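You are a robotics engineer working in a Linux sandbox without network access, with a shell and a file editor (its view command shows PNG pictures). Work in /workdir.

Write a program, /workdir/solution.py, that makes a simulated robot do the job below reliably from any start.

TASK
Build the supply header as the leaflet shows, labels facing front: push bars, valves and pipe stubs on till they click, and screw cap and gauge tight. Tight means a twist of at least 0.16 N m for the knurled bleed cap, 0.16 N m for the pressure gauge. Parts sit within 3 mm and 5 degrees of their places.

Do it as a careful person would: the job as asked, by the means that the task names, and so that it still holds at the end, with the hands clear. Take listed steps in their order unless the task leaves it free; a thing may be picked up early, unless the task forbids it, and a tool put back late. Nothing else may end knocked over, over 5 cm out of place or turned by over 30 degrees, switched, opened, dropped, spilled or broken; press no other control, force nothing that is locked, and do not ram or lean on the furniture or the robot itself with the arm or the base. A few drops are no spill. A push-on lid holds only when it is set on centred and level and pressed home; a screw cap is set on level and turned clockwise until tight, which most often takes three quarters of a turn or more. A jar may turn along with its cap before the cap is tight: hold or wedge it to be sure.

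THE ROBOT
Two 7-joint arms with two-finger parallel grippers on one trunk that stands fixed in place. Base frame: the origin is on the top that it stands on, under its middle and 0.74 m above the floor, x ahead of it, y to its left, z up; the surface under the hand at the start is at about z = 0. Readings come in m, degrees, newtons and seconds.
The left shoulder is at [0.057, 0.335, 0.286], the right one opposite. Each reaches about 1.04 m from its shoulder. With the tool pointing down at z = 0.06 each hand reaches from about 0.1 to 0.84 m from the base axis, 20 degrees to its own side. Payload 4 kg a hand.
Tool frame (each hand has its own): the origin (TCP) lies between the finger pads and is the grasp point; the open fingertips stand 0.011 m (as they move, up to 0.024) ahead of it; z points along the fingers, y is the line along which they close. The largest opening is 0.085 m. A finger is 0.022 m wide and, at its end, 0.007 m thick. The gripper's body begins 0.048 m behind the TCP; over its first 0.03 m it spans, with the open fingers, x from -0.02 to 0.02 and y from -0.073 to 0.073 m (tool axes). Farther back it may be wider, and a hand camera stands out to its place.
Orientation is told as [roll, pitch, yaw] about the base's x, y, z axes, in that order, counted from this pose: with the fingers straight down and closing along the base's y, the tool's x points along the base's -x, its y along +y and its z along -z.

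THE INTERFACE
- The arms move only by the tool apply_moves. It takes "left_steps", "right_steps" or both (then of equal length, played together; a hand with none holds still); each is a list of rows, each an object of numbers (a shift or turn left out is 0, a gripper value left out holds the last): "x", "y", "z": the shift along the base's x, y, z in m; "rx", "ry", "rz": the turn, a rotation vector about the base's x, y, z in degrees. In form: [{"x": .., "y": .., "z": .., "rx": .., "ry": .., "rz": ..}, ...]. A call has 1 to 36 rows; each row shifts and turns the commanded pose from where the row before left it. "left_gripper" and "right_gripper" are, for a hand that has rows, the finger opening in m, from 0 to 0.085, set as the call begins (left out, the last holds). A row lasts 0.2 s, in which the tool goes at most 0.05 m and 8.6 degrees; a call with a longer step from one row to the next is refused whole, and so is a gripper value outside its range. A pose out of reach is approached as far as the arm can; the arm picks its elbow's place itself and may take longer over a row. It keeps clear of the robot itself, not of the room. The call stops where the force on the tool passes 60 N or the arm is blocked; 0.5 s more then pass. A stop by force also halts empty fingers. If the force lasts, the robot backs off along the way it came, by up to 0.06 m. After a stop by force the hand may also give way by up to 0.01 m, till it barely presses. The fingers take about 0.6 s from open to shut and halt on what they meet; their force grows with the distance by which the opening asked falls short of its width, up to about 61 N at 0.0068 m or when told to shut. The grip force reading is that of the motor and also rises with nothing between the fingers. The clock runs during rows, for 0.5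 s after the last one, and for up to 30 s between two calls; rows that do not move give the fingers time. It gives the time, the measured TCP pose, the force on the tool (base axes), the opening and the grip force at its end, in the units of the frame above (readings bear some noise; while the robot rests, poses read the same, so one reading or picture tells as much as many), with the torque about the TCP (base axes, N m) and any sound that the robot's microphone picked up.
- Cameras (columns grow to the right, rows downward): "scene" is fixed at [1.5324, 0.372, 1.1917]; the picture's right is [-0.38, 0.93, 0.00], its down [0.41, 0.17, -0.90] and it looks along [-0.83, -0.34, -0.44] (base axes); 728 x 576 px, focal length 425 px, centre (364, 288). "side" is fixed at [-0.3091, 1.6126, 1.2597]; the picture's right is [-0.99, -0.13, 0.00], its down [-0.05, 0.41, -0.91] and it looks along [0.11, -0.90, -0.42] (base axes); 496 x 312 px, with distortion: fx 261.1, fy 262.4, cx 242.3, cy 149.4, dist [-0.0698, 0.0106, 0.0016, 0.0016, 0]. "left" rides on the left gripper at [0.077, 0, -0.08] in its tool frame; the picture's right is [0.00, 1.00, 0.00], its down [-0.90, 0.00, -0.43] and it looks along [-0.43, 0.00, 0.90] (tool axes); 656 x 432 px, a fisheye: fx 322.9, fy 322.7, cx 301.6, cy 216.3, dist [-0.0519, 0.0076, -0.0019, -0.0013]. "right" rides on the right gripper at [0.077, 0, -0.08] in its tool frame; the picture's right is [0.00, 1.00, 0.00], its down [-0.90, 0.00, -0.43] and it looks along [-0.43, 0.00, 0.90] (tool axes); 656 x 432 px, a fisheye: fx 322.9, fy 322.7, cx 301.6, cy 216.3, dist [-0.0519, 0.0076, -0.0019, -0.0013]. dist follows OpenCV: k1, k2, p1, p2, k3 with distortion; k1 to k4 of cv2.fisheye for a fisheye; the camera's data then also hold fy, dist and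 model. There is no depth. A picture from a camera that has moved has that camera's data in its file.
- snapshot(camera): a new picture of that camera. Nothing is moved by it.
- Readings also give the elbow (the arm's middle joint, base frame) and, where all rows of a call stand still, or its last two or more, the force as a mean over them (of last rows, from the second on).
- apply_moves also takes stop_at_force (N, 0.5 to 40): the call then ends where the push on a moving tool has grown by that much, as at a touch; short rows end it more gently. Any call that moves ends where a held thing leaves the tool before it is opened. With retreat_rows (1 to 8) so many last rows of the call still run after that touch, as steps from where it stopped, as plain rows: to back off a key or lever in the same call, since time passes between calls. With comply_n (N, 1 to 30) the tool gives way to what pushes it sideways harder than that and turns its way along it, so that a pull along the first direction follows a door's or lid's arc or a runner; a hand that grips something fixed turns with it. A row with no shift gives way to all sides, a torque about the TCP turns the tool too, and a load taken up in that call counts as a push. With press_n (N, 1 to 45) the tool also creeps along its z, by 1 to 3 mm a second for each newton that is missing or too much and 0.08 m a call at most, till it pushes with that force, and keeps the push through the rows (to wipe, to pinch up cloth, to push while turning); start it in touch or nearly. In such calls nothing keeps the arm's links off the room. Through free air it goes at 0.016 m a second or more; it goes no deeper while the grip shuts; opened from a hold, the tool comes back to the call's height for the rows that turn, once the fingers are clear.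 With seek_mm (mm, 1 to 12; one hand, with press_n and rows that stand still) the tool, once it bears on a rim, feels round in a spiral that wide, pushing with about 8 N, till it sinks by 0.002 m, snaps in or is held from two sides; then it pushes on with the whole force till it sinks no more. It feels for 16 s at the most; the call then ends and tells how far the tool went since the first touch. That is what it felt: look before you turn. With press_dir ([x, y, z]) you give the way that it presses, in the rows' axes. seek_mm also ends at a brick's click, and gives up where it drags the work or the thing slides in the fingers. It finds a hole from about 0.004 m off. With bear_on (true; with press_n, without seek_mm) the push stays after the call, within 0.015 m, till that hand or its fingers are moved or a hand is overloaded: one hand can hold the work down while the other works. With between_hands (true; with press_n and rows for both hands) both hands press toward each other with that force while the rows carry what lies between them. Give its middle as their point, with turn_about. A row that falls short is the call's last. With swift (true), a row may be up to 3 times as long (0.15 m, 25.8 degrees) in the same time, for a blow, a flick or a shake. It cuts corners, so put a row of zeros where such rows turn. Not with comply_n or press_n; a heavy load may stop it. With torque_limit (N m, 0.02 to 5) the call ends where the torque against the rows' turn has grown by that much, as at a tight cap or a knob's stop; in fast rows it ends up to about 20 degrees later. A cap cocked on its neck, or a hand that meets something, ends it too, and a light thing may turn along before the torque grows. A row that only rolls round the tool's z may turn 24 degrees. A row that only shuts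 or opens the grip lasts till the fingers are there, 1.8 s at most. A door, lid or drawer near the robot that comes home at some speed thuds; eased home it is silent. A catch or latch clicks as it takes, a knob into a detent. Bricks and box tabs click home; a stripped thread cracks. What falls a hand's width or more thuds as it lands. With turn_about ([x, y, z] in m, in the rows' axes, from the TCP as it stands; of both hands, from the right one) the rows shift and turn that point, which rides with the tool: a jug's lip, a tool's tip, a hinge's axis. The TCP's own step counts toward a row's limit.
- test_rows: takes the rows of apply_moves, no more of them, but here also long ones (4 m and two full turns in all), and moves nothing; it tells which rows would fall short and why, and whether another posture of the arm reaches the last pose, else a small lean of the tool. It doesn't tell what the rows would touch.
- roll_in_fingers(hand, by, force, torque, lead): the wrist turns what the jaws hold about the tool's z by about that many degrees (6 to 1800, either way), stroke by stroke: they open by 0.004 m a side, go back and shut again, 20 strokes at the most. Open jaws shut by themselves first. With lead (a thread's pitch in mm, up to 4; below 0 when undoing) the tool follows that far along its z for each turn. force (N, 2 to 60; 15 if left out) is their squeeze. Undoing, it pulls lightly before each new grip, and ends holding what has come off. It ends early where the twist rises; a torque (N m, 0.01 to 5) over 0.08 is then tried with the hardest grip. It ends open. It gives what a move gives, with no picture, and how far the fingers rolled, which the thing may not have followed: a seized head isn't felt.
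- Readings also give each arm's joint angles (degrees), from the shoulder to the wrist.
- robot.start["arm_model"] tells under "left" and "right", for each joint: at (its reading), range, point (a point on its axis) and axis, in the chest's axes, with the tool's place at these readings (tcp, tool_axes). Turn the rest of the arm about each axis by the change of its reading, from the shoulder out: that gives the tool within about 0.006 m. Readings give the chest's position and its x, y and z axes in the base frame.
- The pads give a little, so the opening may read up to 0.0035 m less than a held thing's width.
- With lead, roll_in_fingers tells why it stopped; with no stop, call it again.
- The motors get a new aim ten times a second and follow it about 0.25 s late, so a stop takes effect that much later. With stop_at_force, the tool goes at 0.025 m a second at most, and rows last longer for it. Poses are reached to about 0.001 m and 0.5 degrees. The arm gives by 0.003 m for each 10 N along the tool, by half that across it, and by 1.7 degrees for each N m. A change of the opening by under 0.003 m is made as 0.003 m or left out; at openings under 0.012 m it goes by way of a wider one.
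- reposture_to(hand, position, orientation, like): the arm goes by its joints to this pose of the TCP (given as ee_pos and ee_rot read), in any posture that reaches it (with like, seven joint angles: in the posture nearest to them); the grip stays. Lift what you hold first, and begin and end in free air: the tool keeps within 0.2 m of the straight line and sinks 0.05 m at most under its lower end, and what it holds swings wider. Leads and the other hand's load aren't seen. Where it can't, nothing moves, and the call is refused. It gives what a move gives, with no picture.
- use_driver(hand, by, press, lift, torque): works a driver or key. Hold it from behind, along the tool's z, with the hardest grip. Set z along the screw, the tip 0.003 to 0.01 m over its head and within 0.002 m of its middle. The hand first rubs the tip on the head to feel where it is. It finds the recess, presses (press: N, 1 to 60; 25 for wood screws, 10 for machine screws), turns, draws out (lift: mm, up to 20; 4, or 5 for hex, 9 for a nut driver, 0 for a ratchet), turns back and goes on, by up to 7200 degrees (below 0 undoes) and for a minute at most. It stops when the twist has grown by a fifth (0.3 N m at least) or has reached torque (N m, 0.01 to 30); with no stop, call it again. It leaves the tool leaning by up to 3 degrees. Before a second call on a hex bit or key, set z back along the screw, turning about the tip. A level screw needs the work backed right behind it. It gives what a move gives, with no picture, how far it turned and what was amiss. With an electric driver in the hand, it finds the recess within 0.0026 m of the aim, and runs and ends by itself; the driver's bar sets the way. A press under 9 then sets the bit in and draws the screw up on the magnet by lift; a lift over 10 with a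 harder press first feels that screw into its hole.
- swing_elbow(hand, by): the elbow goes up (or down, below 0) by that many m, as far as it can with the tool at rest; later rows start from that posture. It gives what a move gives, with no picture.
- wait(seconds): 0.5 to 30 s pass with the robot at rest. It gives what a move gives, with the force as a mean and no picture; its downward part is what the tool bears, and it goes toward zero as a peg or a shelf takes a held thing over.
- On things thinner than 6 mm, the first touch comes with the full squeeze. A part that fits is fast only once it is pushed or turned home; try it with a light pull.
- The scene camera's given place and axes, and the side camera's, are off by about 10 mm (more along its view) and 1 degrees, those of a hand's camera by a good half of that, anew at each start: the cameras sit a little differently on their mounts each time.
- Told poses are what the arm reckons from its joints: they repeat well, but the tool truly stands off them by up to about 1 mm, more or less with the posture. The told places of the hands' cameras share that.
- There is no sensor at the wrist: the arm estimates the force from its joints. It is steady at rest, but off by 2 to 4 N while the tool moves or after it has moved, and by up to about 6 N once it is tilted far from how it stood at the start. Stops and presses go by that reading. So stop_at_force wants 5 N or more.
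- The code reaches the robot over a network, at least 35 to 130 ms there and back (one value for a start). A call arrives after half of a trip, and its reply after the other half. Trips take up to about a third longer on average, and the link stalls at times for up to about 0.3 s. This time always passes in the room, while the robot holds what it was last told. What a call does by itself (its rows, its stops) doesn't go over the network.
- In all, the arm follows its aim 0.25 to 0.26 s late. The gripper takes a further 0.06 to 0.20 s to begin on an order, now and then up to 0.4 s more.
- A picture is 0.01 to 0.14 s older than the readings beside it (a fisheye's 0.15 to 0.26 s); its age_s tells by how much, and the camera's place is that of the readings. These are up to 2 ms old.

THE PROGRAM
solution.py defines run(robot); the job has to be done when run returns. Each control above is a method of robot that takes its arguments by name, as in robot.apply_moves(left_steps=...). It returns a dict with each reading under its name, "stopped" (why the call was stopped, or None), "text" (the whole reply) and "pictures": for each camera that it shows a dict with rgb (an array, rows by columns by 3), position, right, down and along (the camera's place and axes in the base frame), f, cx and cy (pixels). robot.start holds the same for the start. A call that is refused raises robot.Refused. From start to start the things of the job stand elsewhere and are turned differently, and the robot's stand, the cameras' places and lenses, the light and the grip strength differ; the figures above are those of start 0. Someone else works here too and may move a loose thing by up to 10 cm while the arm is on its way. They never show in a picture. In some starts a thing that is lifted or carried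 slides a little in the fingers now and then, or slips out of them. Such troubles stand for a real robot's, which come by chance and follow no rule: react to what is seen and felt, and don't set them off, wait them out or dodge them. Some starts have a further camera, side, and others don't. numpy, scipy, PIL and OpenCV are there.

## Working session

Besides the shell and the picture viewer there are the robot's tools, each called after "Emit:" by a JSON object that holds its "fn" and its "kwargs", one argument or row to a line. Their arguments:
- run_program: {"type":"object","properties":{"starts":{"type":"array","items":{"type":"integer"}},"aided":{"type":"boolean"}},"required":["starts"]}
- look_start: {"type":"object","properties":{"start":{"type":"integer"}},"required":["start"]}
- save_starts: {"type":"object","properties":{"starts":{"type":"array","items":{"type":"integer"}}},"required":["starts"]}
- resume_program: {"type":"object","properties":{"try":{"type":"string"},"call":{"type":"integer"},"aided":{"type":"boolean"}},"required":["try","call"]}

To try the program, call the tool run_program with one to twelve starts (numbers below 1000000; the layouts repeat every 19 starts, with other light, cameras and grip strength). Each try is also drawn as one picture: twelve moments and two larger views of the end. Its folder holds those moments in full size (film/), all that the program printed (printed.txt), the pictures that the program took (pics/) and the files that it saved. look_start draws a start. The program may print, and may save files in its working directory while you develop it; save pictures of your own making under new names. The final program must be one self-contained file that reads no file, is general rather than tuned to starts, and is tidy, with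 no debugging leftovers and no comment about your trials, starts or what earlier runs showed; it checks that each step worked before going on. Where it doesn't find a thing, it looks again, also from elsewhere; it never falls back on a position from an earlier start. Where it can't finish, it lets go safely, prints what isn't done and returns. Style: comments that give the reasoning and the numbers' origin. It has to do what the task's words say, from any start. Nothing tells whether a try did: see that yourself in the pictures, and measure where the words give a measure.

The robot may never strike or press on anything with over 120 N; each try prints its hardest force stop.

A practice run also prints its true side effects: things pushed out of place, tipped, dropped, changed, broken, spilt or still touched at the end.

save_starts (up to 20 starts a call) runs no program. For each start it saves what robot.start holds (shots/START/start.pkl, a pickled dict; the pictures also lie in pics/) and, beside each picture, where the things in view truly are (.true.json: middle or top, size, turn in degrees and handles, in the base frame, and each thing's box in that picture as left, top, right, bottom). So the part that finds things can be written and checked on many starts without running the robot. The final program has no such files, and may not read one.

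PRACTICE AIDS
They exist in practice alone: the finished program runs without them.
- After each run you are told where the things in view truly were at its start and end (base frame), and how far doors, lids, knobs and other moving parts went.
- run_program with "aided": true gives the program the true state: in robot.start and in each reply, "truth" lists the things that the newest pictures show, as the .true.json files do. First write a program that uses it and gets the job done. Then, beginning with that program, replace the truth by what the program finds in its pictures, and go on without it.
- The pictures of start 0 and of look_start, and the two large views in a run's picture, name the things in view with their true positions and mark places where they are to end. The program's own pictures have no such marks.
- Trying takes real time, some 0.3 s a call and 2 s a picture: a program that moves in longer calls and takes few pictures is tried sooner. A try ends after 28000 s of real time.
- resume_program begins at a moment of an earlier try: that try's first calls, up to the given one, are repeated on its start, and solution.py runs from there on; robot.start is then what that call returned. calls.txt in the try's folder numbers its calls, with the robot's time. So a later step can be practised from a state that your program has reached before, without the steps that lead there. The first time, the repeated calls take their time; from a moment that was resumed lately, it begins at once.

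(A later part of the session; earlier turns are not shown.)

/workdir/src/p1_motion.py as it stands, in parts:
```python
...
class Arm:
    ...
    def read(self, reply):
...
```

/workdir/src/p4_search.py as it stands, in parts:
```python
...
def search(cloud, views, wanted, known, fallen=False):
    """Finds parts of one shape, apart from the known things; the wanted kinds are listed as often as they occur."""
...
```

Emit:
{"fn": "run_program", "kwargs": {
  "starts": [134,137,138,139,142,144,149,167,152,155,154,162],
  "aided": true
}}

```text
start 134: the program crashed; ended at 2928 s after 1624 calls; force stops 0; side effects: none; picture: runs/017_start134/film.png
truly, at the start (base frame, m): hot header bar middle [0.394, 0.566, 0.025], turned -91.0 degrees; cold header bar middle [0.427, 0.226, 0.025], turned -95.0 degrees; knurled bleed cap middle [0.296, 0.188, 0.009], turned -113.0 degrees; pressure gauge middle [0.274, 0.118, 0.018], turned -94.0 degrees; red valve middle [0.174, 0.608, 0.027], turned -95.0 degrees; red valve middle [0.319, 0.665, 0.027], turned -111.0 degrees; red valve middle [0.323, 0.616, 0.027], turned -96.0 degrees; red pipe stub middle [0.195, 0.204, 0.041], turned -115.0 degrees; red pipe stub middle [0.173, 0.159, 0.041], turned -115.0 degrees; red pipe stub middle [0.152, 0.114, 0.041], turned -115.0 degrees; blue valve middle [0.14, 0.496, 0.027], turned -64.0 degrees; blue valve middle [0.228, 0.599, 0.027], turned -77.0 degrees; blue valve middle [0.117, 0.586, 0.027], turned -124.0 degrees; blue pipe stub middle [0.15, 0.226, 0.041], turned -115.0 degrees; blue pipe stub middle [0.128, 0.181, 0.041], turned -115.0 degrees; blue pipe stub middle [0.107, 0.136, 0.041], turned -115.0 degrees
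truly, at the end (base frame, m): hot header bar middle [0.307, 0.4, 0.049], turned -90.0 degrees; cold header bar middle [0.223, 0.4, 0.049], turned -90.0 degrees; knurled bleed cap middle [0.304, 0.227, 0.009], turned 34.0 degrees; pressure gauge middle [0.223, 0.317, 0.073], turned -153.0 degrees; red valve middle [0.303, 0.371, 0.082], turned -90.0 degrees; red valve middle [0.303, 0.428, 0.082], turned -90.0 degrees; red valve middle [0.303, 0.485, 0.082], turned -88.0 degrees; red pipe stub middle [0.307, 0.428, 0.125], turned 6.0 degrees; red pipe stub middle [0.308, 0.485, 0.125], turned -169.0 degrees; red pipe stub middle [0.307, 0.371, 0.125], turned -23.0 degrees; blue valve middle [0.219, 0.485, 0.083], turned -89.0 degrees; blue valve middle [0.219, 0.371, 0.082], turned -90.0 degrees; blue valve middle [0.219, 0.428, 0.082], turned -90.0 degrees; blue pipe stub middle [0.25, 0.402, 0.054], turned -24.0 degrees; blue pipe stub middle [0.224, 0.428, 0.125], turned 38.0 degrees; blue pipe stub middle [0.224, 0.372, 0.125], turned -25.0 degrees
given up bleed cap the bleed cap does not go in
Traceback (most recent call last):
  File "solution.py", line 2060, in run
    try: _run(SPY)
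         ~~~~^^^^^
  File "solution.py", line 1924, in run
    fitter.build()
    ~~~~~~~~~~~~^^
  File "solution.py", line 2042, in build
    try: _build(F)
         ~~~~~~^^^
  File "solution.py", line 1907, in build
    self.survey()
    ~~~~~~~~~~~^^
  File "solution.py", line 1584, in survey
    self.bench.survey([(step.kind, self.seat(step)) for step in self.due()] if self.bench.board else [])
    ~~~~~~~~~~~~~~~~~^^^^^^^^^^^^^^^^^^^^^^^^^^^^^^^^^^^^^^^^^^^^^^^^^^^^^^^^^^^^^^^^^^^^^^^^^^^^^^^^^^^
  File "solution.py", line 2050, in survey
    if NOW[0]>2900: raise KeyError('time')
                    ^^^^^^^^^^^^^^^^^^^^^^
KeyError: 'time'

start 137: the program ran to its end; ended at 2500 s after 1388 calls; force stops 0; side effects: none; picture: runs/017_start137/film.png
truly, at the start (base frame, m): hot header bar middle [0.42, 0.465, 0.025], turned -103.0 degrees; cold header bar middle [0.429, 0.164, 0.025], turned -101.0 degrees; knurled bleed cap middle [0.288, 0.12, 0.009], turned -102.0 degrees; pressure gauge middle [0.319, -0.006, 0.018], turned -127.0 degrees; red valve middle [0.346, 0.477, 0.027], turned -104.0 degrees; red valve middle [0.295, 0.529, 0.027], turned -102.0 degrees; red valve middle [0.293, 0.601, 0.027], turned -82.0 degrees; red pipe stub middle [0.135, 0.18, 0.041], turned -80.0 degrees; red pipe stub middle [0.143, 0.131, 0.041], turned -80.0 degrees; red pipe stub middle [0.152, 0.081, 0.041], turned -80.0 degrees; blue valve middle [0.239, 0.49, 0.027], turned -95.0 degrees; blue valve middle [0.182, 0.535, 0.027], turned -96.0 degrees; blue valve middle [0.176, 0.616, 0.027], turned -94.0 degrees; blue pipe stub middle [0.086, 0.171, 0.041], turned -80.0 degrees; blue pipe stub middle [0.094, 0.122, 0.041], turned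 -80.0 degrees; blue pipe stub middle [0.103, 0.073, 0.041], turned -80.0 degrees
truly, at the end (base frame, m): hot header bar middle [0.307, 0.3, 0.049], turned -90.0 degrees; cold header bar middle [0.223, 0.3, 0.049], turned -90.0 degrees; knurled bleed cap middle [0.307, 0.217, 0.064], turned -57.0 degrees; pressure gauge middle [0.313, 0.046, 0.021], turned -118.0 degrees; red valve middle [0.303, 0.271, 0.082], turned -90.0 degrees; red valve middle [0.303, 0.385, 0.082], turned -90.0 degrees; red valve middle [0.303, 0.328, 0.082], turned -91.0 degrees; red pipe stub middle [0.307, 0.386, 0.125], turned 13.0 degrees; red pipe stub middle [0.307, 0.328, 0.125], turned 60.0 degrees; red pipe stub middle [0.307, 0.271, 0.125], turned -8.0 degrees; blue valve middle [0.219, 0.271, 0.082], turned -92.0 degrees; blue valve middle [0.219, 0.328, 0.082], turned -90.0 degrees; blue valve middle [0.219, 0.385, 0.082], turned -89.0 degrees; blue pipe stub middle [0.223, 0.385, 0.125], turned 8.0 degrees; blue pipe stub middle [0.223, 0.271, 0.125], turned -22.0 degrees; blue pipe stub middle [0.223, 0.328, 0.125], turned -66.0 degrees
given up gauge the gauge is no longer where it was

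start 138: the program ran to its end; ended at 2760 s after 1362 calls; force stops 0; side effects: none; picture: runs/017_start138/film.png
truly, at the start (base frame, m): hot header bar middle [0.395, 0.535, 0.025], turned -78.0 degrees; cold header bar middle [0.413, 0.216, 0.025], turned -89.0 degrees; knurled bleed cap middle [0.331, 0.191, 0.009], turned -96.0 degrees; pressure gauge middle [0.337, 0.117, 0.018], turned -113.0 degrees; red valve middle [0.319, 0.611, 0.027], turned -92.0 degrees; red valve middle [0.304, 0.669, 0.027], turned -84.0 degrees; red valve middle [0.371, 0.697, 0.027], turned -114.0 degrees; red pipe stub middle [0.243, 0.206, 0.041], turned -84.0 degrees; red pipe stub middle [0.248, 0.156, 0.041], turned -84.0 degrees; red pipe stub middle [0.253, 0.106, 0.041], turned -84.0 degrees; blue valve middle [0.126, 0.51, 0.027], turned -99.0 degrees; blue valve middle [0.214, 0.604, 0.027], turned -71.0 degrees; blue valve middle [0.143, 0.663, 0.027], turned -77.0 degrees; blue pipe stub middle [0.193, 0.201, 0.041], turned -84.0 degrees; blue pipe stub middle [0.199, 0.151, 0.041], turned -84.0 degrees; blue pipe stub middle [0.204, 0.101, 0.041], turned -84.0 degrees
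truly, at the end (base frame, m): hot header bar middle [0.307, 0.4, 0.049], turned -90.0 degrees; cold header bar middle [0.223, 0.4, 0.049], turned -90.0 degrees; knurled bleed cap middle [0.307, 0.317, 0.064], turned -13.0 degrees; pressure gauge middle [0.223, 0.317, 0.073], turned -82.0 degrees; red valve middle [0.303, 0.371, 0.082], turned -90.0 degrees; red valve middle [0.303, 0.428, 0.082], turned -90.0 degrees; red valve middle [0.303, 0.485, 0.082], turned -90.0 degrees; red pipe stub middle [0.308, 0.429, 0.125], turned -15.0 degrees; red pipe stub middle [0.307, 0.485, 0.125], turned -161.0 degrees; red pipe stub middle [0.307, 0.371, 0.125], turned -26.0 degrees; blue valve middle [0.219, 0.428, 0.082], turned -90.0 degrees; blue valve middle [0.219, 0.371, 0.082], turned -90.0 degrees; blue valve middle [0.219, 0.485, 0.082], turned -92.0 degrees; blue pipe stub middle [0.223, 0.485, 0.125], turned 32.0 degrees; blue pipe stub middle [0.223, 0.428, 0.125], turned 64.0 degrees; blue pipe stub middle [0.223, 0.371, 0.125], turned 7.0 degrees

start 139: the program crashed; ended at 3049 s after 1488 calls; force stops 1, the hardest at 60 N; side effects: none; picture: runs/017_start139/film.png
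truly, at the start (base frame, m): hot header bar middle [0.416, 0.269, 0.013], turned -76.0 degrees; cold header bar middle [0.449, -0.065, 0.025], turned -91.0 degrees; knurled bleed cap middle [0.26, -0.1, 0.009], turned -116.0 degrees; pressure gauge middle [0.245, -0.194, 0.018], turned -118.0 degrees; red valve middle [0.316, 0.308, 0.027], turned -90.0 degrees; red valve middle [0.321, 0.352, 0.027], turned -92.0 degrees; red valve middle [0.285, 0.413, 0.027], turned -101.0 degrees; red pipe stub middle [0.165, -0.095, 0.041], turned -109.0 degrees; red pipe stub middle [0.148, -0.143, 0.041], turned -109.0 degrees; red pipe stub middle [0.132, -0.19, 0.041], turned -109.0 degrees; blue valve middle [0.213, 0.299, 0.027], turned -98.0 degrees; blue valve middle [0.177, 0.382, 0.027], turned -89.0 degrees; blue valve middle [0.231, 0.415, 0.027], turned -90.0 degrees; blue pipe stub middle [0.118, -0.079, 0.041], turned -109.0 degrees; blue pipe stub middle [0.101, -0.126, 0.041], turned -109.0 degrees; header leaflet middle [0.594, 0.108, 0.133], turned -91.0 degrees
truly, at the end (base frame, m): hot header bar middle [0.307, 0.1, 0.049], turned -90.0 degrees; cold header bar middle [0.223, 0.1, 0.049], turned -90.0 degrees; knurled bleed cap middle [0.307, 0.017, 0.065], turned -101.0 degrees; pressure gauge middle [0.223, 0.017, 0.073], turned -37.0 degrees; red valve middle [0.303, 0.185, 0.084], turned -91.0 degrees; red valve middle [0.303, 0.128, 0.082], turned -91.0 degrees; red valve middle [0.303, 0.071, 0.082], turned -89.0 degrees; red pipe stub middle [0.307, 0.071, 0.125], turned -118.0 degrees; red pipe stub middle [-0.012, 0.247, 0.008], turned -11.0 degrees; red pipe stub middle [0.307, 0.128, 0.125], turned -47.0 degrees; blue valve middle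 [0.219, 0.185, 0.082], turned -96.0 degrees; blue valve middle [0.219, 0.128, 0.082], turned -90.0 degrees; blue valve middle [0.219, 0.071, 0.083], turned -91.0 degrees; blue pipe stub middle [0.223, 0.072, 0.125], turned -87.0 degrees; blue pipe stub middle [0.264, -0.131, 0.008], turned -176.0 degrees; blue pipe stub middle [0.223, 0.128, 0.125], turned 117.0 degrees
given up red stub no red stub is to be seen
Traceback (most recent call last):
  File "solution.py", line 2060, in run
    try: _run(SPY)
         ~~~~^^^^^
  File "solution.py", line 1924, in run
    fitter.build()
    ~~~~~~~~~~~~^^
  File "solution.py", line 2042, in build
    try: _build(F)
         ~~~~~~^^^
  File "solution.py", line 1907, in build
    self.survey()
    ~~~~~~~~~~~^^
  File "solution.py", line 1584, in survey
    self.bench.survey([(step.kind, self.seat(step)) for step in self.due()] if self.bench.board else [])
    ~~~~~~~~~~~~~~~~~^^^^^^^^^^^^^^^^^^^^^^^^^^^^^^^^^^^^^^^^^^^^^^^^^^^^^^^^^^^^^^^^^^^^^^^^^^^^^^^^^^^
  File "solution.py", line 2050, in survey
    if NOW[0]>2900: raise KeyError('time')
                    ^^^^^^^^^^^^^^^^^^^^^^
KeyError: 'time'

start 142: the program ran to its end; ended at 2934 s after 1598 calls; force stops 0; side effects: none; picture: runs/017_start142/film.png
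truly, at the start (base frame, m): hot header bar middle [0.404, 0.52, 0.025], turned -66.0 degrees; cold header bar middle [0.417, 0.2, 0.025], turned -90.0 degrees; knurled bleed cap middle [0.338, 0.198, 0.009], turned -102.0 degrees; pressure gauge middle [0.361, 0.103, 0.018], turned -89.0 degrees; red valve middle [0.301, 0.584, 0.027], turned -96.0 degrees; red valve middle [0.393, 0.665, 0.027], turned -88.0 degrees; red valve middle [0.297, 0.702, 0.027], turned -69.0 degrees; red pipe stub middle [0.253, 0.186, 0.041], turned -94.0 degrees; red pipe stub middle [0.25, 0.136, 0.041], turned -94.0 degrees; red pipe stub middle [0.246, 0.086, 0.041], turned -94.0 degrees; blue valve middle [0.128, 0.502, 0.012], turned 32.0 degrees; blue valve middle [0.19, 0.63, 0.027], turned -88.0 degrees; blue valve middle [0.116, 0.627, 0.027], turned -123.0 degrees; blue pipe stub middle [0.203, 0.19, 0.041], turned -94.0 degrees; blue pipe stub middle [0.2, 0.14, 0.041], turned -94.0 degrees; blue pipe stub middle [0.196, 0.09, 0.041], turned -94.0 degrees
truly, at the end (base frame, m): hot header bar middle [0.307, 0.4, 0.049], turned -90.0 degrees; cold header bar middle [0.223, 0.4, 0.049], turned -90.0 degrees; knurled bleed cap middle [0.307, 0.317, 0.064], turned -16.0 degrees; pressure gauge middle [0.223, 0.317, 0.073], turned 157.0 degrees; red valve middle [0.303, 0.485, 0.082], turned -88.0 degrees; red valve middle [0.303, 0.371, 0.083], turned -91.0 degrees; red valve middle [0.303, 0.428, 0.082], turned -90.0 degrees; red pipe stub middle [0.307, 0.428, 0.125], turned -22.0 degrees; red pipe stub middle [0.309, 0.372, 0.125], turned -32.0 degrees; red pipe stub middle [0.308, 0.484, 0.125], turned -20.0 degrees; blue valve middle [0.219, 0.485, 0.082], turned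 -91.0 degrees; blue valve middle [0.219, 0.371, 0.082], turned -91.0 degrees; blue valve middle [0.219, 0.428, 0.082], turned -92.0 degrees; blue pipe stub middle [0.203, 0.19, 0.041], turned -94.0 degrees; blue pipe stub middle [0.199, 0.14, 0.041], turned -94.0 degrees; blue pipe stub middle [0.286, 0.391, 0.026], turned -179.0 degrees
given up blue stub no blue stub can be got to its seat
given up blue stub no blue stub can be got to its seat
Stopped: no blue stub can be got to its seat. Not fitted: blue stub, blue stub

start 144: the program crashed; ended at 3049 s after 1655 calls; force stops 0; side effects: none; picture: runs/017_start144/film.png
truly, at the start (base frame, m): hot header bar middle [0.4, 0.266, 0.013], turned -95.0 degrees; cold header bar middle [0.414, -0.062, 0.025], turned -97.0 degrees; knurled bleed cap middle [0.334, -0.159, 0.009], turned 177.0 degrees; pressure gauge middle [0.386, -0.236, 0.018], turned -93.0 degrees; red valve middle [0.285, 0.287, 0.027], turned -70.0 degrees; red valve middle [0.318, 0.36, 0.027], turned -86.0 degrees; red valve middle [0.298, 0.407, 0.027], turned -81.0 degrees; red pipe stub middle [0.153, -0.114, 0.041], turned -58.0 degrees; red pipe stub middle [0.179, -0.157, 0.041], turned -58.0 degrees; red pipe stub middle [0.206, -0.199, 0.041], turned -58.0 degrees; blue valve middle [0.129, 0.184, 0.027], turned -69.0 degrees; blue valve middle [0.14, 0.25, 0.027], turned -77.0 degrees; blue valve middle [0.179, 0.38, 0.027], turned -101.0 degrees; blue pipe stub middle [0.11, -0.141, 0.041], turned -58.0 degrees; blue pipe stub middle [0.137, -0.183, 0.041], turned -58.0 degrees; blue pipe stub middle [0.163, -0.226, 0.041], turned -58.0 degrees
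truly, at the end (base frame, m): 
given up bleed cap no bleed cap can be got to its seat
given up red stub no red stub can be got to its seat
Traceback (most recent call last):
  File "solution.py", line 2060, in run
    try: _run(SPY)
         ~~~~^^^^^
  File "solution.py", line 1924, in run
    fitter.build()
    ~~~~~~~~~~~~^^
  File "solution.py", line 2042, in build
    try: _build(F)
         ~~~~~~^^^
  File "solution.py", line 1907, in build
    self.survey()
    ~~~~~~~~~~~^^
  File "solution.py", line 1584, in survey
    self.bench.survey([(step.kind, self.seat(step)) for step in self.due()] if self.bench.board else [])
    ~~~~~~~~~~~~~~~~~^^^^^^^^^^^^^^^^^^^^^^^^^^^^^^^^^^^^^^^^^^^^^^^^^^^^^^^^^^^^^^^^^^^^^^^^^^^^^^^^^^^
  File "solution.py", line 2050, in survey
    if NOW[0]>2900: raise KeyError('time')
                    ^^^^^^^^^^^^^^^^^^^^^^
KeyError: 'time'

start 149: the program ran to its end; ended at 2956 s after 1514 calls; force stops 0; side effects: none; picture: runs/017_start149/film.png
truly, at the start (base frame, m): hot header bar middle [0.396, 0.346, 0.025], turned -70.0 degrees; cold header bar middle [0.405, 0.066, 0.025], turned -86.0 degrees; knurled bleed cap middle [0.345, -0.053, 0.009], turned -95.0 degrees; pressure gauge middle [0.418, -0.118, 0.018], turned -63.0 degrees; red valve middle [0.303, 0.397, 0.027], turned -82.0 degrees; red valve middle [0.284, 0.464, 0.027], turned -100.0 degrees; red valve middle [0.342, 0.517, 0.012], turned -85.0 degrees; red pipe stub middle [0.272, -0.027, 0.041], turned -123.0 degrees; red pipe stub middle [0.244, -0.069, 0.041], turned -123.0 degrees; red pipe stub middle [0.217, -0.111, 0.041], turned -123.0 degrees; blue valve middle [0.132, 0.395, 0.027], turned -110.0 degrees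; blue valve middle [0.175, 0.454, 0.027], turned -93.0 degrees; blue valve middle [0.237, 0.511, 0.027], turned -82.0 degrees; blue pipe stub middle [0.23, 0.0, 0.041], turned -123.0 degrees; blue pipe stub middle [0.202, -0.042, 0.041], turned -123.0 degrees; blue pipe stub middle [0.175, -0.084, 0.041], turned -123.0 degrees
truly, at the end (base frame, m): hot header bar middle [0.307, 0.2, 0.049], turned -90.0 degrees; cold header bar middle [0.223, 0.2, 0.049], turned -90.0 degrees; knurled bleed cap middle [0.307, 0.117, 0.064], turned -79.0 degrees; pressure gauge middle [0.223, 0.117, 0.073], turned -78.0 degrees; red valve middle [0.303, 0.171, 0.082], turned -93.0 degrees; red valve middle [0.303, 0.285, 0.082], turned -88.0 degrees; red valve middle [0.301, 0.229, 0.082], turned -89.0 degrees; red pipe stub middle [0.307, 0.285, 0.125], turned 89.0 degrees; red pipe stub middle [0.307, 0.171, 0.125], turned -80.0 degrees; blue valve middle [0.219, 0.228, 0.082], turned -89.0 degrees; blue valve middle [0.219, 0.285, 0.082], turned -91.0 degrees; blue valve middle [0.219, 0.172, 0.083], turned -90.0 degrees; blue pipe stub middle [0.223, 0.285, 0.125], turned -72.0 degrees; blue pipe stub middle [0.223, 0.228, 0.125], turned -40.0 degrees; blue pipe stub middle [0.224, 0.173, 0.125], turned -145.0 degrees; drawer base middle [0.133, 0.936, 0.035], turned -90.0 degrees

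start 167: the program crashed; ended at 2935 s after 1524 calls; force stops 0; side effects: none; picture: runs/017_start167/film.png
truly, at the start (base frame, m): hot header bar middle [0.415, 0.161, 0.025], turned -74.0 degrees; cold header bar middle [0.427, -0.131, 0.025], turned -97.0 degrees; knurled bleed cap middle [0.368, -0.15, 0.009], turned -89.0 degrees; pressure gauge middle [0.378, -0.287, 0.018], turned -87.0 degrees; red valve middle [0.309, 0.219, 0.012], turned -121.0 degrees; red valve middle [0.332, 0.318, 0.027], turned -91.0 degrees; red valve middle [0.29, 0.369, 0.027], turned -87.0 degrees; red pipe stub middle [0.289, -0.134, 0.041], turned -89.0 degrees; red pipe stub middle [0.29, -0.184, 0.041], turned -89.0 degrees; red pipe stub middle [0.291, -0.234, 0.041], turned -89.0 degrees; blue valve middle [0.114, 0.242, 0.027], turned -54.0 degrees; blue valve middle [0.133, 0.178, 0.027], turned -119.0 degrees; blue valve middle [0.174, 0.33, 0.027], turned -71.0 degrees; blue pipe stub middle [0.239, -0.135, 0.041], turned -89.0 degrees; blue pipe stub middle [0.24, -0.185, 0.041], turned -89.0 degrees; blue pipe stub middle [0.241, -0.235, 0.041], turned -89.0 degrees
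truly, at the end (base frame, m): hot header bar middle [0.307, 0.05, 0.049], turned -90.0 degrees; cold header bar middle [0.223, 0.05, 0.049], turned -90.0 degrees; knurled bleed cap middle [0.325, -0.158, 0.009], turned -6.0 degrees; pressure gauge middle [0.223, -0.033, 0.073], turned -75.0 degrees; red valve middle [0.302, 0.135, 0.082], turned -87.0 degrees; red valve middle [0.303, 0.021, 0.082], turned -91.0 degrees; red valve middle [0.303, 0.078, 0.082], turned -89.0 degrees; red pipe stub middle [0.307, 0.022, 0.125], turned -41.0 degrees; red pipe stub middle [0.308, -0.002, 0.086], turned -73.0 degrees; red pipe stub middle [0.307, 0.078, 0.125], turned -44.0 degrees; blue valve middle [0.114, 0.242, 0.027], turned -54.0 degrees; blue valve middle [0.133, 0.178, 0.027], turned -119.0 degrees; blue valve middle [0.174, 0.33, 0.027], turned -71.0 degrees; blue pipe stub middle [0.238, -0.135, 0.041], turned -89.0 degrees; blue pipe stub middle [0.239, -0.185, 0.041], turned -89.0 degrees; blue pipe stub middle [0.24, -0.235, 0.041], turned -89.0 degrees
given up bleed cap no bleed cap can be got to its seat
Traceback (most recent call last):
  File "solution.py", line 2060, in run
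    try: _run(SPY)
         ~~~~^^^^^
  File "solution.py", line 1924, in run
    fitter.build()
    ~~~~~~~~~~~~^^
  File "solution.py", line 2042, in build
    try: _build(F)
         ~~~~~~^^^
  File "solution.py", line 1907, in build
    self.survey()
    ~~~~~~~~~~~^^
  File "solution.py", line 1584, in survey
    self.bench.survey([(step.kind, self.seat(step)) for step in self.due()] if self.bench.board else [])
    ~~~~~~~~~~~~~~~~~^^^^^^^^^^^^^^^^^^^^^^^^^^^^^^^^^^^^^^^^^^^^^^^^^^^^^^^^^^^^^^^^^^^^^^^^^^^^^^^^^^^
  File "solution.py", line 2050, in survey
    if NOW[0]>2900: raise KeyError('time')
                    ^^^^^^^^^^^^^^^^^^^^^^
KeyError: 'time'

start 152: the program ran to its end; ended at 2132 s after 1087 calls; force stops 0; side effects: none; picture: runs/017_start152/film.png
truly, at the start (base frame, m): hot header bar middle [0.414, 0.428, 0.025], turned -94.0 degrees; cold header bar middle [0.425, 0.166, 0.025], turned -81.0 degrees; knurled bleed cap middle [0.349, 0.123, 0.009], turned -80.0 degrees; pressure gauge middle [0.307, -0.03, 0.018], turned 30.0 degrees; red valve middle [0.345, 0.481, 0.027], turned -78.0 degrees; red valve middle [0.352, 0.55, 0.027], turned -85.0 degrees; red valve middle [0.328, 0.61, 0.027], turned -88.0 degrees; red pipe stub middle [0.146, 0.166, 0.041], turned -53.0 degrees; red pipe stub middle [0.176, 0.125, 0.041], turned -53.0 degrees; red pipe stub middle [0.206, 0.085, 0.041], turned -53.0 degrees; blue valve middle [0.141, 0.509, 0.027], turned -106.0 degrees; blue valve middle [0.232, 0.488, 0.027], turned -83.0 degrees; blue valve middle [0.13, 0.562, 0.012], turned -79.0 degrees; blue pipe stub middle [0.106, 0.136, 0.041], turned -53.0 degrees; blue pipe stub middle [0.136, 0.096,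 0.041], turned -53.0 degrees; blue pipe stub middle [0.166, 0.055, 0.041], turned -53.0 degrees
truly, at the end (base frame, m): hot header bar middle [0.307, 0.3, 0.049], turned -90.0 degrees; cold header bar middle [0.223, 0.3, 0.049], turned -90.0 degrees; knurled bleed cap middle [0.307, 0.217, 0.065], turned -91.0 degrees; pressure gauge middle [0.223, 0.217, 0.073], turned 16.0 degrees; red valve middle [0.303, 0.328, 0.082], turned -90.0 degrees; red valve middle [0.303, 0.385, 0.083], turned -88.0 degrees; red valve middle [0.303, 0.271, 0.082], turned -91.0 degrees; red pipe stub middle [0.159, 0.237, 0.008], turned -145.0 degrees; red pipe stub middle [0.307, 0.328, 0.125], turned 63.0 degrees; red pipe stub middle [0.308, 0.272, 0.125], turned -9.0 degrees; blue valve middle [0.219, 0.328, 0.083], turned -93.0 degrees; blue valve middle [0.219, 0.271, 0.082], turned -90.0 degrees; blue valve middle [0.218, 0.385, 0.082], turned -91.0 degrees; blue pipe stub middle [0.224, 0.329, 0.125], turned 25.0 degrees; blue pipe stub middle [0.223, 0.385, 0.125], turned 52.0 degrees; blue pipe stub middle [0.223, 0.271, 0.125], turned -38.0 degrees
given up red stub no red stub can be got to its seat

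start 155: the program ran to its end; ended at 2708 s after 1479 calls; force stops 0; side effects: none; picture: runs/017_start155/film.png
truly, at the start (base frame, m): hot header bar middle [0.437, 0.448, 0.025], turned -100.0 degrees; cold header bar middle [0.442, 0.152, 0.025], turned -82.0 degrees; knurled bleed cap middle [0.338, 0.087, 0.009], turned -29.0 degrees; pressure gauge middle [0.327, -0.028, 0.018], turned -85.0 degrees; red valve middle [0.332, 0.506, 0.027], turned -63.0 degrees; red valve middle [0.321, 0.564, 0.027], turned -94.0 degrees; red valve middle [0.305, 0.614, 0.027], turned -94.0 degrees; red pipe stub middle [0.225, 0.059, 0.041], turned -116.0 degrees; red pipe stub middle [0.203, 0.014, 0.041], turned -116.0 degrees; red pipe stub middle [0.181, -0.031, 0.041], turned -116.0 degrees; blue valve middle [0.122, 0.479, 0.027], turned -84.0 degrees; blue valve middle [0.213, 0.532, 0.012], turned -167.0 degrees; blue valve middle [0.166, 0.61, 0.027], turned -102.0 degrees; blue pipe stub middle [0.18, 0.08, 0.041], turned -116.0 degrees; blue pipe stub middle [0.158, 0.035, 0.041], turned -116.0 degrees; blue pipe stub middle [0.136, -0.01, 0.041], turned -116.0 degrees
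truly, at the end (base frame, m): hot header bar middle [0.307, 0.3, 0.049], turned -90.0 degrees; cold header bar middle [0.223, 0.3, 0.049], turned -90.0 degrees; knurled bleed cap middle [0.309, 0.043, 0.009], turned -44.0 degrees; pressure gauge middle [0.223, 0.217, 0.073], turned 106.0 degrees; red valve middle [0.303, 0.271, 0.082], turned -90.0 degrees; red valve middle [0.303, 0.385, 0.082], turned -88.0 degrees; red valve middle [0.303, 0.328, 0.082], turned -89.0 degrees; red pipe stub middle [0.307, 0.386, 0.125], turned -35.0 degrees; red pipe stub middle [0.307, 0.328, 0.125], turned -115.0 degrees; red pipe stub middle [0.307, 0.271, 0.125], turned -55.0 degrees; blue valve middle [0.219, 0.271, 0.082], turned -91.0 degrees; blue valve middle [0.213, 0.527, 0.012], turned -171.0 degrees; blue valve middle [0.268, 0.382, 0.036], turned -165.0 degrees; blue pipe stub middle [0.18, 0.08, 0.041], turned -116.0 degrees; blue pipe stub middle [0.158, 0.035, 0.041], turned -116.0 degrees; blue pipe stub middle [0.136, -0.01, 0.041], turned -116.0 degrees
given up bleed cap no bleed cap can be got to its seat
given up blue valve no blue valve can be got to its seat
Stopped: no blue valve can be got to its seat. Not fitted: blue valve, blue valve, blue stub, blue stub, blue stub

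start 154: the program crashed; ended at 2948 s after 1614 calls; force stops 0; side effects: none; picture: runs/017_start154/film.png
truly, at the start (base frame, m): hot header bar middle [0.419, 0.54, 0.013], turned 89.0 degrees; cold header bar middle [0.412, 0.26, 0.025], turned -97.0 degrees; knurled bleed cap middle [0.316, 0.12, 0.009], turned -94.0 degrees; pressure gauge middle [0.407, 0.092, 0.018], turned -142.0 degrees; red valve middle [0.353, 0.585, 0.027], turned -89.0 degrees; red valve middle [0.313, 0.637, 0.027], turned -75.0 degrees; red valve middle [0.391, 0.694, 0.027], turned -78.0 degrees; red pipe stub middle [0.222, 0.21, 0.041], turned -100.0 degrees; red pipe stub middle [0.213, 0.161, 0.041], turned -100.0 degrees; red pipe stub middle [0.205, 0.112, 0.041], turned -100.0 degrees; blue valve middle [0.116, 0.578, 0.027], turned -112.0 degrees; blue valve middle [0.241, 0.627, 0.027], turned -69.0 degrees; blue valve middle [0.122, 0.681, 0.027], turned -79.0 degrees; blue pipe stub middle [0.173, 0.219, 0.041], turned -100.0 degrees; blue pipe stub middle [0.164, 0.17, 0.041], turned -100.0 degrees; blue pipe stub middle [0.156, 0.12, 0.041], turned -100.0 degrees
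truly, at the end (base frame, m): hot header bar middle [0.479, 0.126, 0.025], turned -60.0 degrees; cold header bar middle [0.283, 0.393, 0.031], turned -91.0 degrees; knurled bleed cap middle [0.316, 0.12, 0.009], turned -94.0 degrees; pressure gauge middle [0.407, 0.092, 0.018], turned -142.0 degrees; red valve middle [0.353, 0.585, 0.027], turned -89.0 degrees; red valve middle [0.313, 0.637, 0.027], turned -75.0 degrees; red valve middle [0.391, 0.694, 0.027], turned -78.0 degrees; red pipe stub middle [0.222, 0.21, 0.041], turned -100.0 degrees; red pipe stub middle [0.213, 0.161, 0.041], turned -100.0 degrees; red pipe stub middle [0.205, 0.112, 0.041], turned -100.0 degrees; blue valve middle [0.116, 0.578, 0.027], turned -112.0 degrees; blue valve middle [0.241, 0.627, 0.027], turned -69.0 degrees; blue valve middle [0.122, 0.681, 0.027], turned -79.0 degrees; blue pipe stub middle [0.173, 0.219, 0.041], turned -100.0 degrees; blue pipe stub middle [0.164, 0.17, 0.041], turned -100.0 degrees; blue pipe stub middle [0.156, 0.12, 0.041], turned -100.0 degrees
Traceback (most recent call last):
  File "solution.py", line 2060, in run
    try: _run(SPY)
         ~~~~^^^^^
  File "solution.py", line 1924, in run
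    fitter.build()
    ~~~~~~~~~~~~^^
  File "solution.py", line 2042, in build
    try: _build(F)
         ~~~~~~^^^
  File "solution.py", line 1911, in build
    self.install(max(self.due(), key=lambda step: step.kind in upright))
    ~~~~~~~~~~~~^^^^^^^^^^^^^^^^^^^^^^^^^^^^^^^^^^^^^^^^^^^^^^^^^^^^^^^^
  File "solution.py", line 1849, in install
    self.shove(move, tool)
    ~~~~~~~~~~^^^^^^^^^^^^
  File "solution.py", line 1701, in shove
    self.survey()
    ~~~~~~~~~~~^^
  File "solution.py", line 1584, in survey
    self.bench.survey([(step.kind, self.seat(step)) for step in self.due()] if self.bench.board else [])
    ~~~~~~~~~~~~~~~~~^^^^^^^^^^^^^^^^^^^^^^^^^^^^^^^^^^^^^^^^^^^^^^^^^^^^^^^^^^^^^^^^^^^^^^^^^^^^^^^^^^^
  File "solution.py", line 2050, in survey
    if NOW[0]>2900: raise KeyError('time')
                    ^^^^^^^^^^^^^^^^^^^^^^
KeyError: 'time'

start 162: the program ran to its end; ended at 921 s after 487 calls; force stops 0; side effects: none; picture: runs/017_start162/film.png
truly, at the start (base frame, m): hot header bar middle [0.459, 0.236, 0.025], turned -90.0 degrees; cold header bar middle [0.425, -0.046, 0.013], turned 100.0 degrees; knurled bleed cap middle [0.35, -0.12, 0.009], turned -90.0 degrees; pressure gauge middle [0.42, -0.241, 0.018], turned -78.0 degrees; red valve middle [0.318, 0.302, 0.027], turned -114.0 degrees; red valve middle [0.398, 0.345, 0.027], turned -91.0 degrees; red valve middle [0.341, 0.383, 0.027], turned -111.0 degrees; red pipe stub middle [0.263, -0.108, 0.041], turned -74.0 degrees; red pipe stub middle [0.278, -0.156, 0.041], turned -74.0 degrees; red pipe stub middle [0.292, -0.204, 0.041], turned -74.0 degrees; blue valve middle [0.125, 0.241, 0.027], turned -89.0 degrees; blue valve middle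 [0.161, 0.307, 0.027], turned -96.0 degrees; blue valve middle [0.203, 0.394, 0.027], turned -58.0 degrees; blue pipe stub middle [0.215, -0.122, 0.041], turned -74.0 degrees; blue pipe stub middle [0.23, -0.17, 0.041], turned -74.0 degrees; blue pipe stub middle [0.244, -0.218, 0.041], turned -74.0 degrees
truly, at the end (base frame, m): hot header bar middle [0.364, 0.122, 0.036], turned -83.0 degrees; cold header bar middle [0.425, -0.046, 0.013], turned 100.0 degrees; knurled bleed cap middle [0.35, -0.12, 0.009], turned -90.0 degrees; pressure gauge middle [0.42, -0.241, 0.018], turned -78.0 degrees; red valve middle [0.318, 0.302, 0.027], turned -114.0 degrees; red valve middle [0.398, 0.345, 0.027], turned -91.0 degrees; red valve middle [0.341, 0.383, 0.027], turned -111.0 degrees; red pipe stub middle [0.263, -0.108, 0.041], turned -74.0 degrees; red pipe stub middle [0.278, -0.156, 0.041], turned -74.0 degrees; red pipe stub middle [0.292, -0.204, 0.041], turned -74.0 degrees; blue valve middle [0.125, 0.241, 0.027], turned -89.0 degrees; blue valve middle [0.161, 0.307, 0.027], turned -96.0 degrees; blue valve middle [0.203, 0.394, 0.027], turned -58.0 degrees; blue pipe stub middle [0.215, -0.122, 0.041], turned -74.0 degrees; blue pipe stub middle [0.23, -0.17, 0.041], turned -74.0 degrees; blue pipe stub middle [0.244, -0.218, 0.041], turned -74.0 degrees
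given up red bar no red bar is to be seen
Stopped: no red bar is to be seen. Not fitted: red bar, blue bar, gauge, bleed cap, red valve, red valve, red valve, red stub, red stub, red stub, blue valve, blue valve, blue valve, blue stub, blue stub, blue stub
```

```bash
cd /workdir; cp -r src /tmp/src_017; cat > /tmp/s7.py <<'E'
import re,sys,glob
run=sys.argv[1]
for f in sorted(glob.glob(f'/workdir/runs/{run}_*/log.txt')):
    if len(sys.argv)>2 and f.split('start')[1][:-8] not in sys.argv[2:]: continue
    print('==',f.split('start')[1][:-8]); cur=None; L=open(f).read().split('\n'); out=[]
    for l in L:
        if not l: continue
        t=l.split()[0]; s=l[7:].strip()
        if 'INJECTED DROP' in s or 'left the tool' in s:
            if cur: print('  ',' '.join(cur))
            m=re.search(r'of (.*) at \[(.*)\]',s); cur=[t[:-2],(m[1] if m else 'REAL SLIP')]; first=True; continue
        if cur is None: continue
        if s.startswith('lying'):
            T=eval(s[6:s.rindex(']')+1].replace('np.float64','')); k=cur[1].split()[-1]
            c=[x for x in T if k in x[0]]
            if first: cur.append(str([([round(v*1e3) for v in x[1]],x[2]) for x in c]).replace(' ',''))
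            first=False; cur.append('|')
        elif s.startswith('TROUBLE'):
            for a,b in(('to be seen','unseen'),('got to its','noplan'),('no longer','gone'),('met something on','met'),('not in the fingers','grip'),('not go in','notin'),('no way','noway'),('nearer','loop'),('DOUBT','doubt'),('put down','putmet')):
                if a in s: cur.append(b); break
            else: cur.append('?'+s[8:60])
        elif s.startswith('GIVEN'): cur.append('FAIL'); print('  ',' '.join(cur)); cur=None
        elif ' cost ' in s and not s.startswith('TURN'):
            cur.append('H' if 'SHOVE' in s else 'F' if s.endswith('seat') else 'T' if 'TIP' in s else 'S')
        elif s.startswith('inspect'): cur.append('ok'); print('  ',' '.join(cur)); cur=None
    if cur: print('  ',' '.join(cur),'...')
E
python3 /tmp/s7.py 017
```

```text
== 134
   417 gauge [([349,93,18],180)] | S S F grip | F ok
   850 bleed cap [([302,227,9],180)] | noplan | F notin | F notin | F notin | F notin FAIL
   1863 red stub [([339,55,8],89)] | F ok
   2115 red stub [([444,106,8],89)] | S F ok
   2685 blue stub [] | noplan | noplan | noplan ...
== 137
   171 gauge [([339,9,18],180)] | S S gone | S gone | S gone | S gone | S gone FAIL
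   1050 red valve [([412,394,12],91)] | S
   1175 REAL SLIP [] | S F F ok
   1504 blue valve [([202,565,14],91)] | F ok
   1685 REAL SLIP [] | F ok
   1898 blue valve [([330,596,12],91)] | S F
   2052 REAL SLIP [] | H | S F ok
== 138
   1209 red valve [([435,650,12],91)] | F ok
   1696 red valve [([450,565,12],91)] | S S F ok
   1952 red stub [([273,270,26],89)] | S F ok
   2243 blue valve [([229,648,12],91)] | F ok
   2554 blue stub [] | F ok
== 139
   125 blue bar [([416,269,13],90),([222,64,40],57)] | S T F ok
   1053 red stub [([-4,245,8],89)] | F ok
   2190 blue valve [([311,315,12],91)] | S F ok
   2462 blue stub [([-12,247,8],89),([139,33,8],89)] | F doubt | F ok
   2881 blue stub [([-12,247,8],89),([399,40,8],89)] | S noway ...
== 142
   172 gauge [([289,131,21],92)] | S S F ok
   490 bleed cap [] | noplan | noplan | F ok
   1066 red stub [([464,198,8],89)] | F ok
   1349 red stub [([458,464,8],89)] | S F ok
   1730 blue valve [([264,726,12],91)] | S F ok
   1913 blue stub [([286,391,26],89)] | noplan | noplan | noplan | noplan | noplan FAIL
== 144
   204 red bar [] | F
   331 REAL SLIP [] | F ok
   611 gauge [([466,-247,18],65)] | S F ok
   889 bleed cap [] | F notin | noplan | F notin | noplan | noplan FAIL
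   1931 red stub [] | noplan | noplan | noplan | noplan | noplan FAIL
   2559 REAL SLIP [] | F ok
   2752 blue valve [] | S F ok
   3047 blue stub ...
== 149
   154 blue bar [([442,69,13],90)] | S T F F ok
   608 red valve [([413,261,12],91),([342,517,12],91)] | F ok
   1172 red stub [([470,116,8],89)] | H | H | H | noplan | noplan | S S F ok
   1982 blue valve [([233,481,12],91)] | S F ok
   2235 blue valve [([408,440,18],90)] | F ok
   2466 blue stub [([274,82,43],56)] | noplan | S F noway | F ok
== 152
   445 red valve [([466,411,12],91),([130,562,12],91)] | F ok
   851 red stub [([159,237,8],89)] | noplan | noplan | noplan | noplan | noplan FAIL
   1656 blue stub [([159,237,8],89)] | F ok
   1804 blue stub [([159,237,8],89),([90,78,21],114)] | F ok
== 154
   112 blue bar [([419,540,13],90),([283,393,31],90)] | S T T H H | H | H | H | loop | H | H | H | H | H | H | H | H | loop | H | H | H | H | H | H | H | H | loop | H ...
== 155
   170 gauge [([396,19,18],180)] | S S gone | S noway | S gone | S F ok
   788 bleed cap [([309,44,9],180)] | F notin | noplan | noplan | noplan | noplan FAIL
   1490 red valve [([361,493,12],91),([213,532,12],91)] | F ok
   1838 blue valve [([213,527,12],91),([221,626,12],91)] | F ok
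   2193 blue valve [([213,527,12],91),([260,408,36],90)] | H | noplan | noplan | noplan | noplan FAIL
== 162
   123 red bar [([364,104,37],77),([425,-46,13],90)] | H | H | unseen | unseen | unseen | unseen | unseen FAIL
== 167
   197 gauge [([336,-155,21],91)] | H | H | H | S
   710 REAL SLIP [] | S F ok
   997 bleed cap [([325,-158,9],180)] | noplan | noplan | noplan | noplan | noplan FAIL
   1734 red valve [([309,219,12],91),([340,373,12],91)] | S F ok
   2100 red valve [([422,182,12],91)] | S F ok
   2359 red stub [] | F ok
```

```bash
cd /workdir; ls; wc -l src/*.py dev/*.py; ls runs | tail -30
```

```text
dev
pics
runs
shots
solution.py
src
start0
   336 src/p1_motion.py
   236 src/p2_shapes.py
   211 src/p3_vision.py
   241 src/p4_search.py
   150 src/p5_bench.py
   360 src/p6_plan.py
   397 src/p7_work.py
    56 dev/base.py
     7 dev/build.py
    79 dev/cam.py
    69 dev/common.py
    35 dev/dims.py
   116 dev/lib.py
    14 dev/lst.py
    54 dev/m_drop.py
    21 dev/m_erect.py
    11 dev/m_hand.py
     5 dev/m_survey.py
    60 dev/mock.py
    11 dev/show.py
     7 dev/t1.py
    16 dev/t2.py
     8 dev/tail.py
    25 dev/train.py
  2525 total
015_start124
015_start125
015_start126
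015_start127
015_start130
015_start131
016_start133
016_start135
016_start136
016_start140
016_start141
016_start143
016_start145
016_start146
016_start147
016_start148
016_start150
016_start151
017_start134
017_start137
017_start138
017_start139
017_start142
017_start144
017_start149
017_start152
017_start154
017_start155
017_start162
017_start167
```

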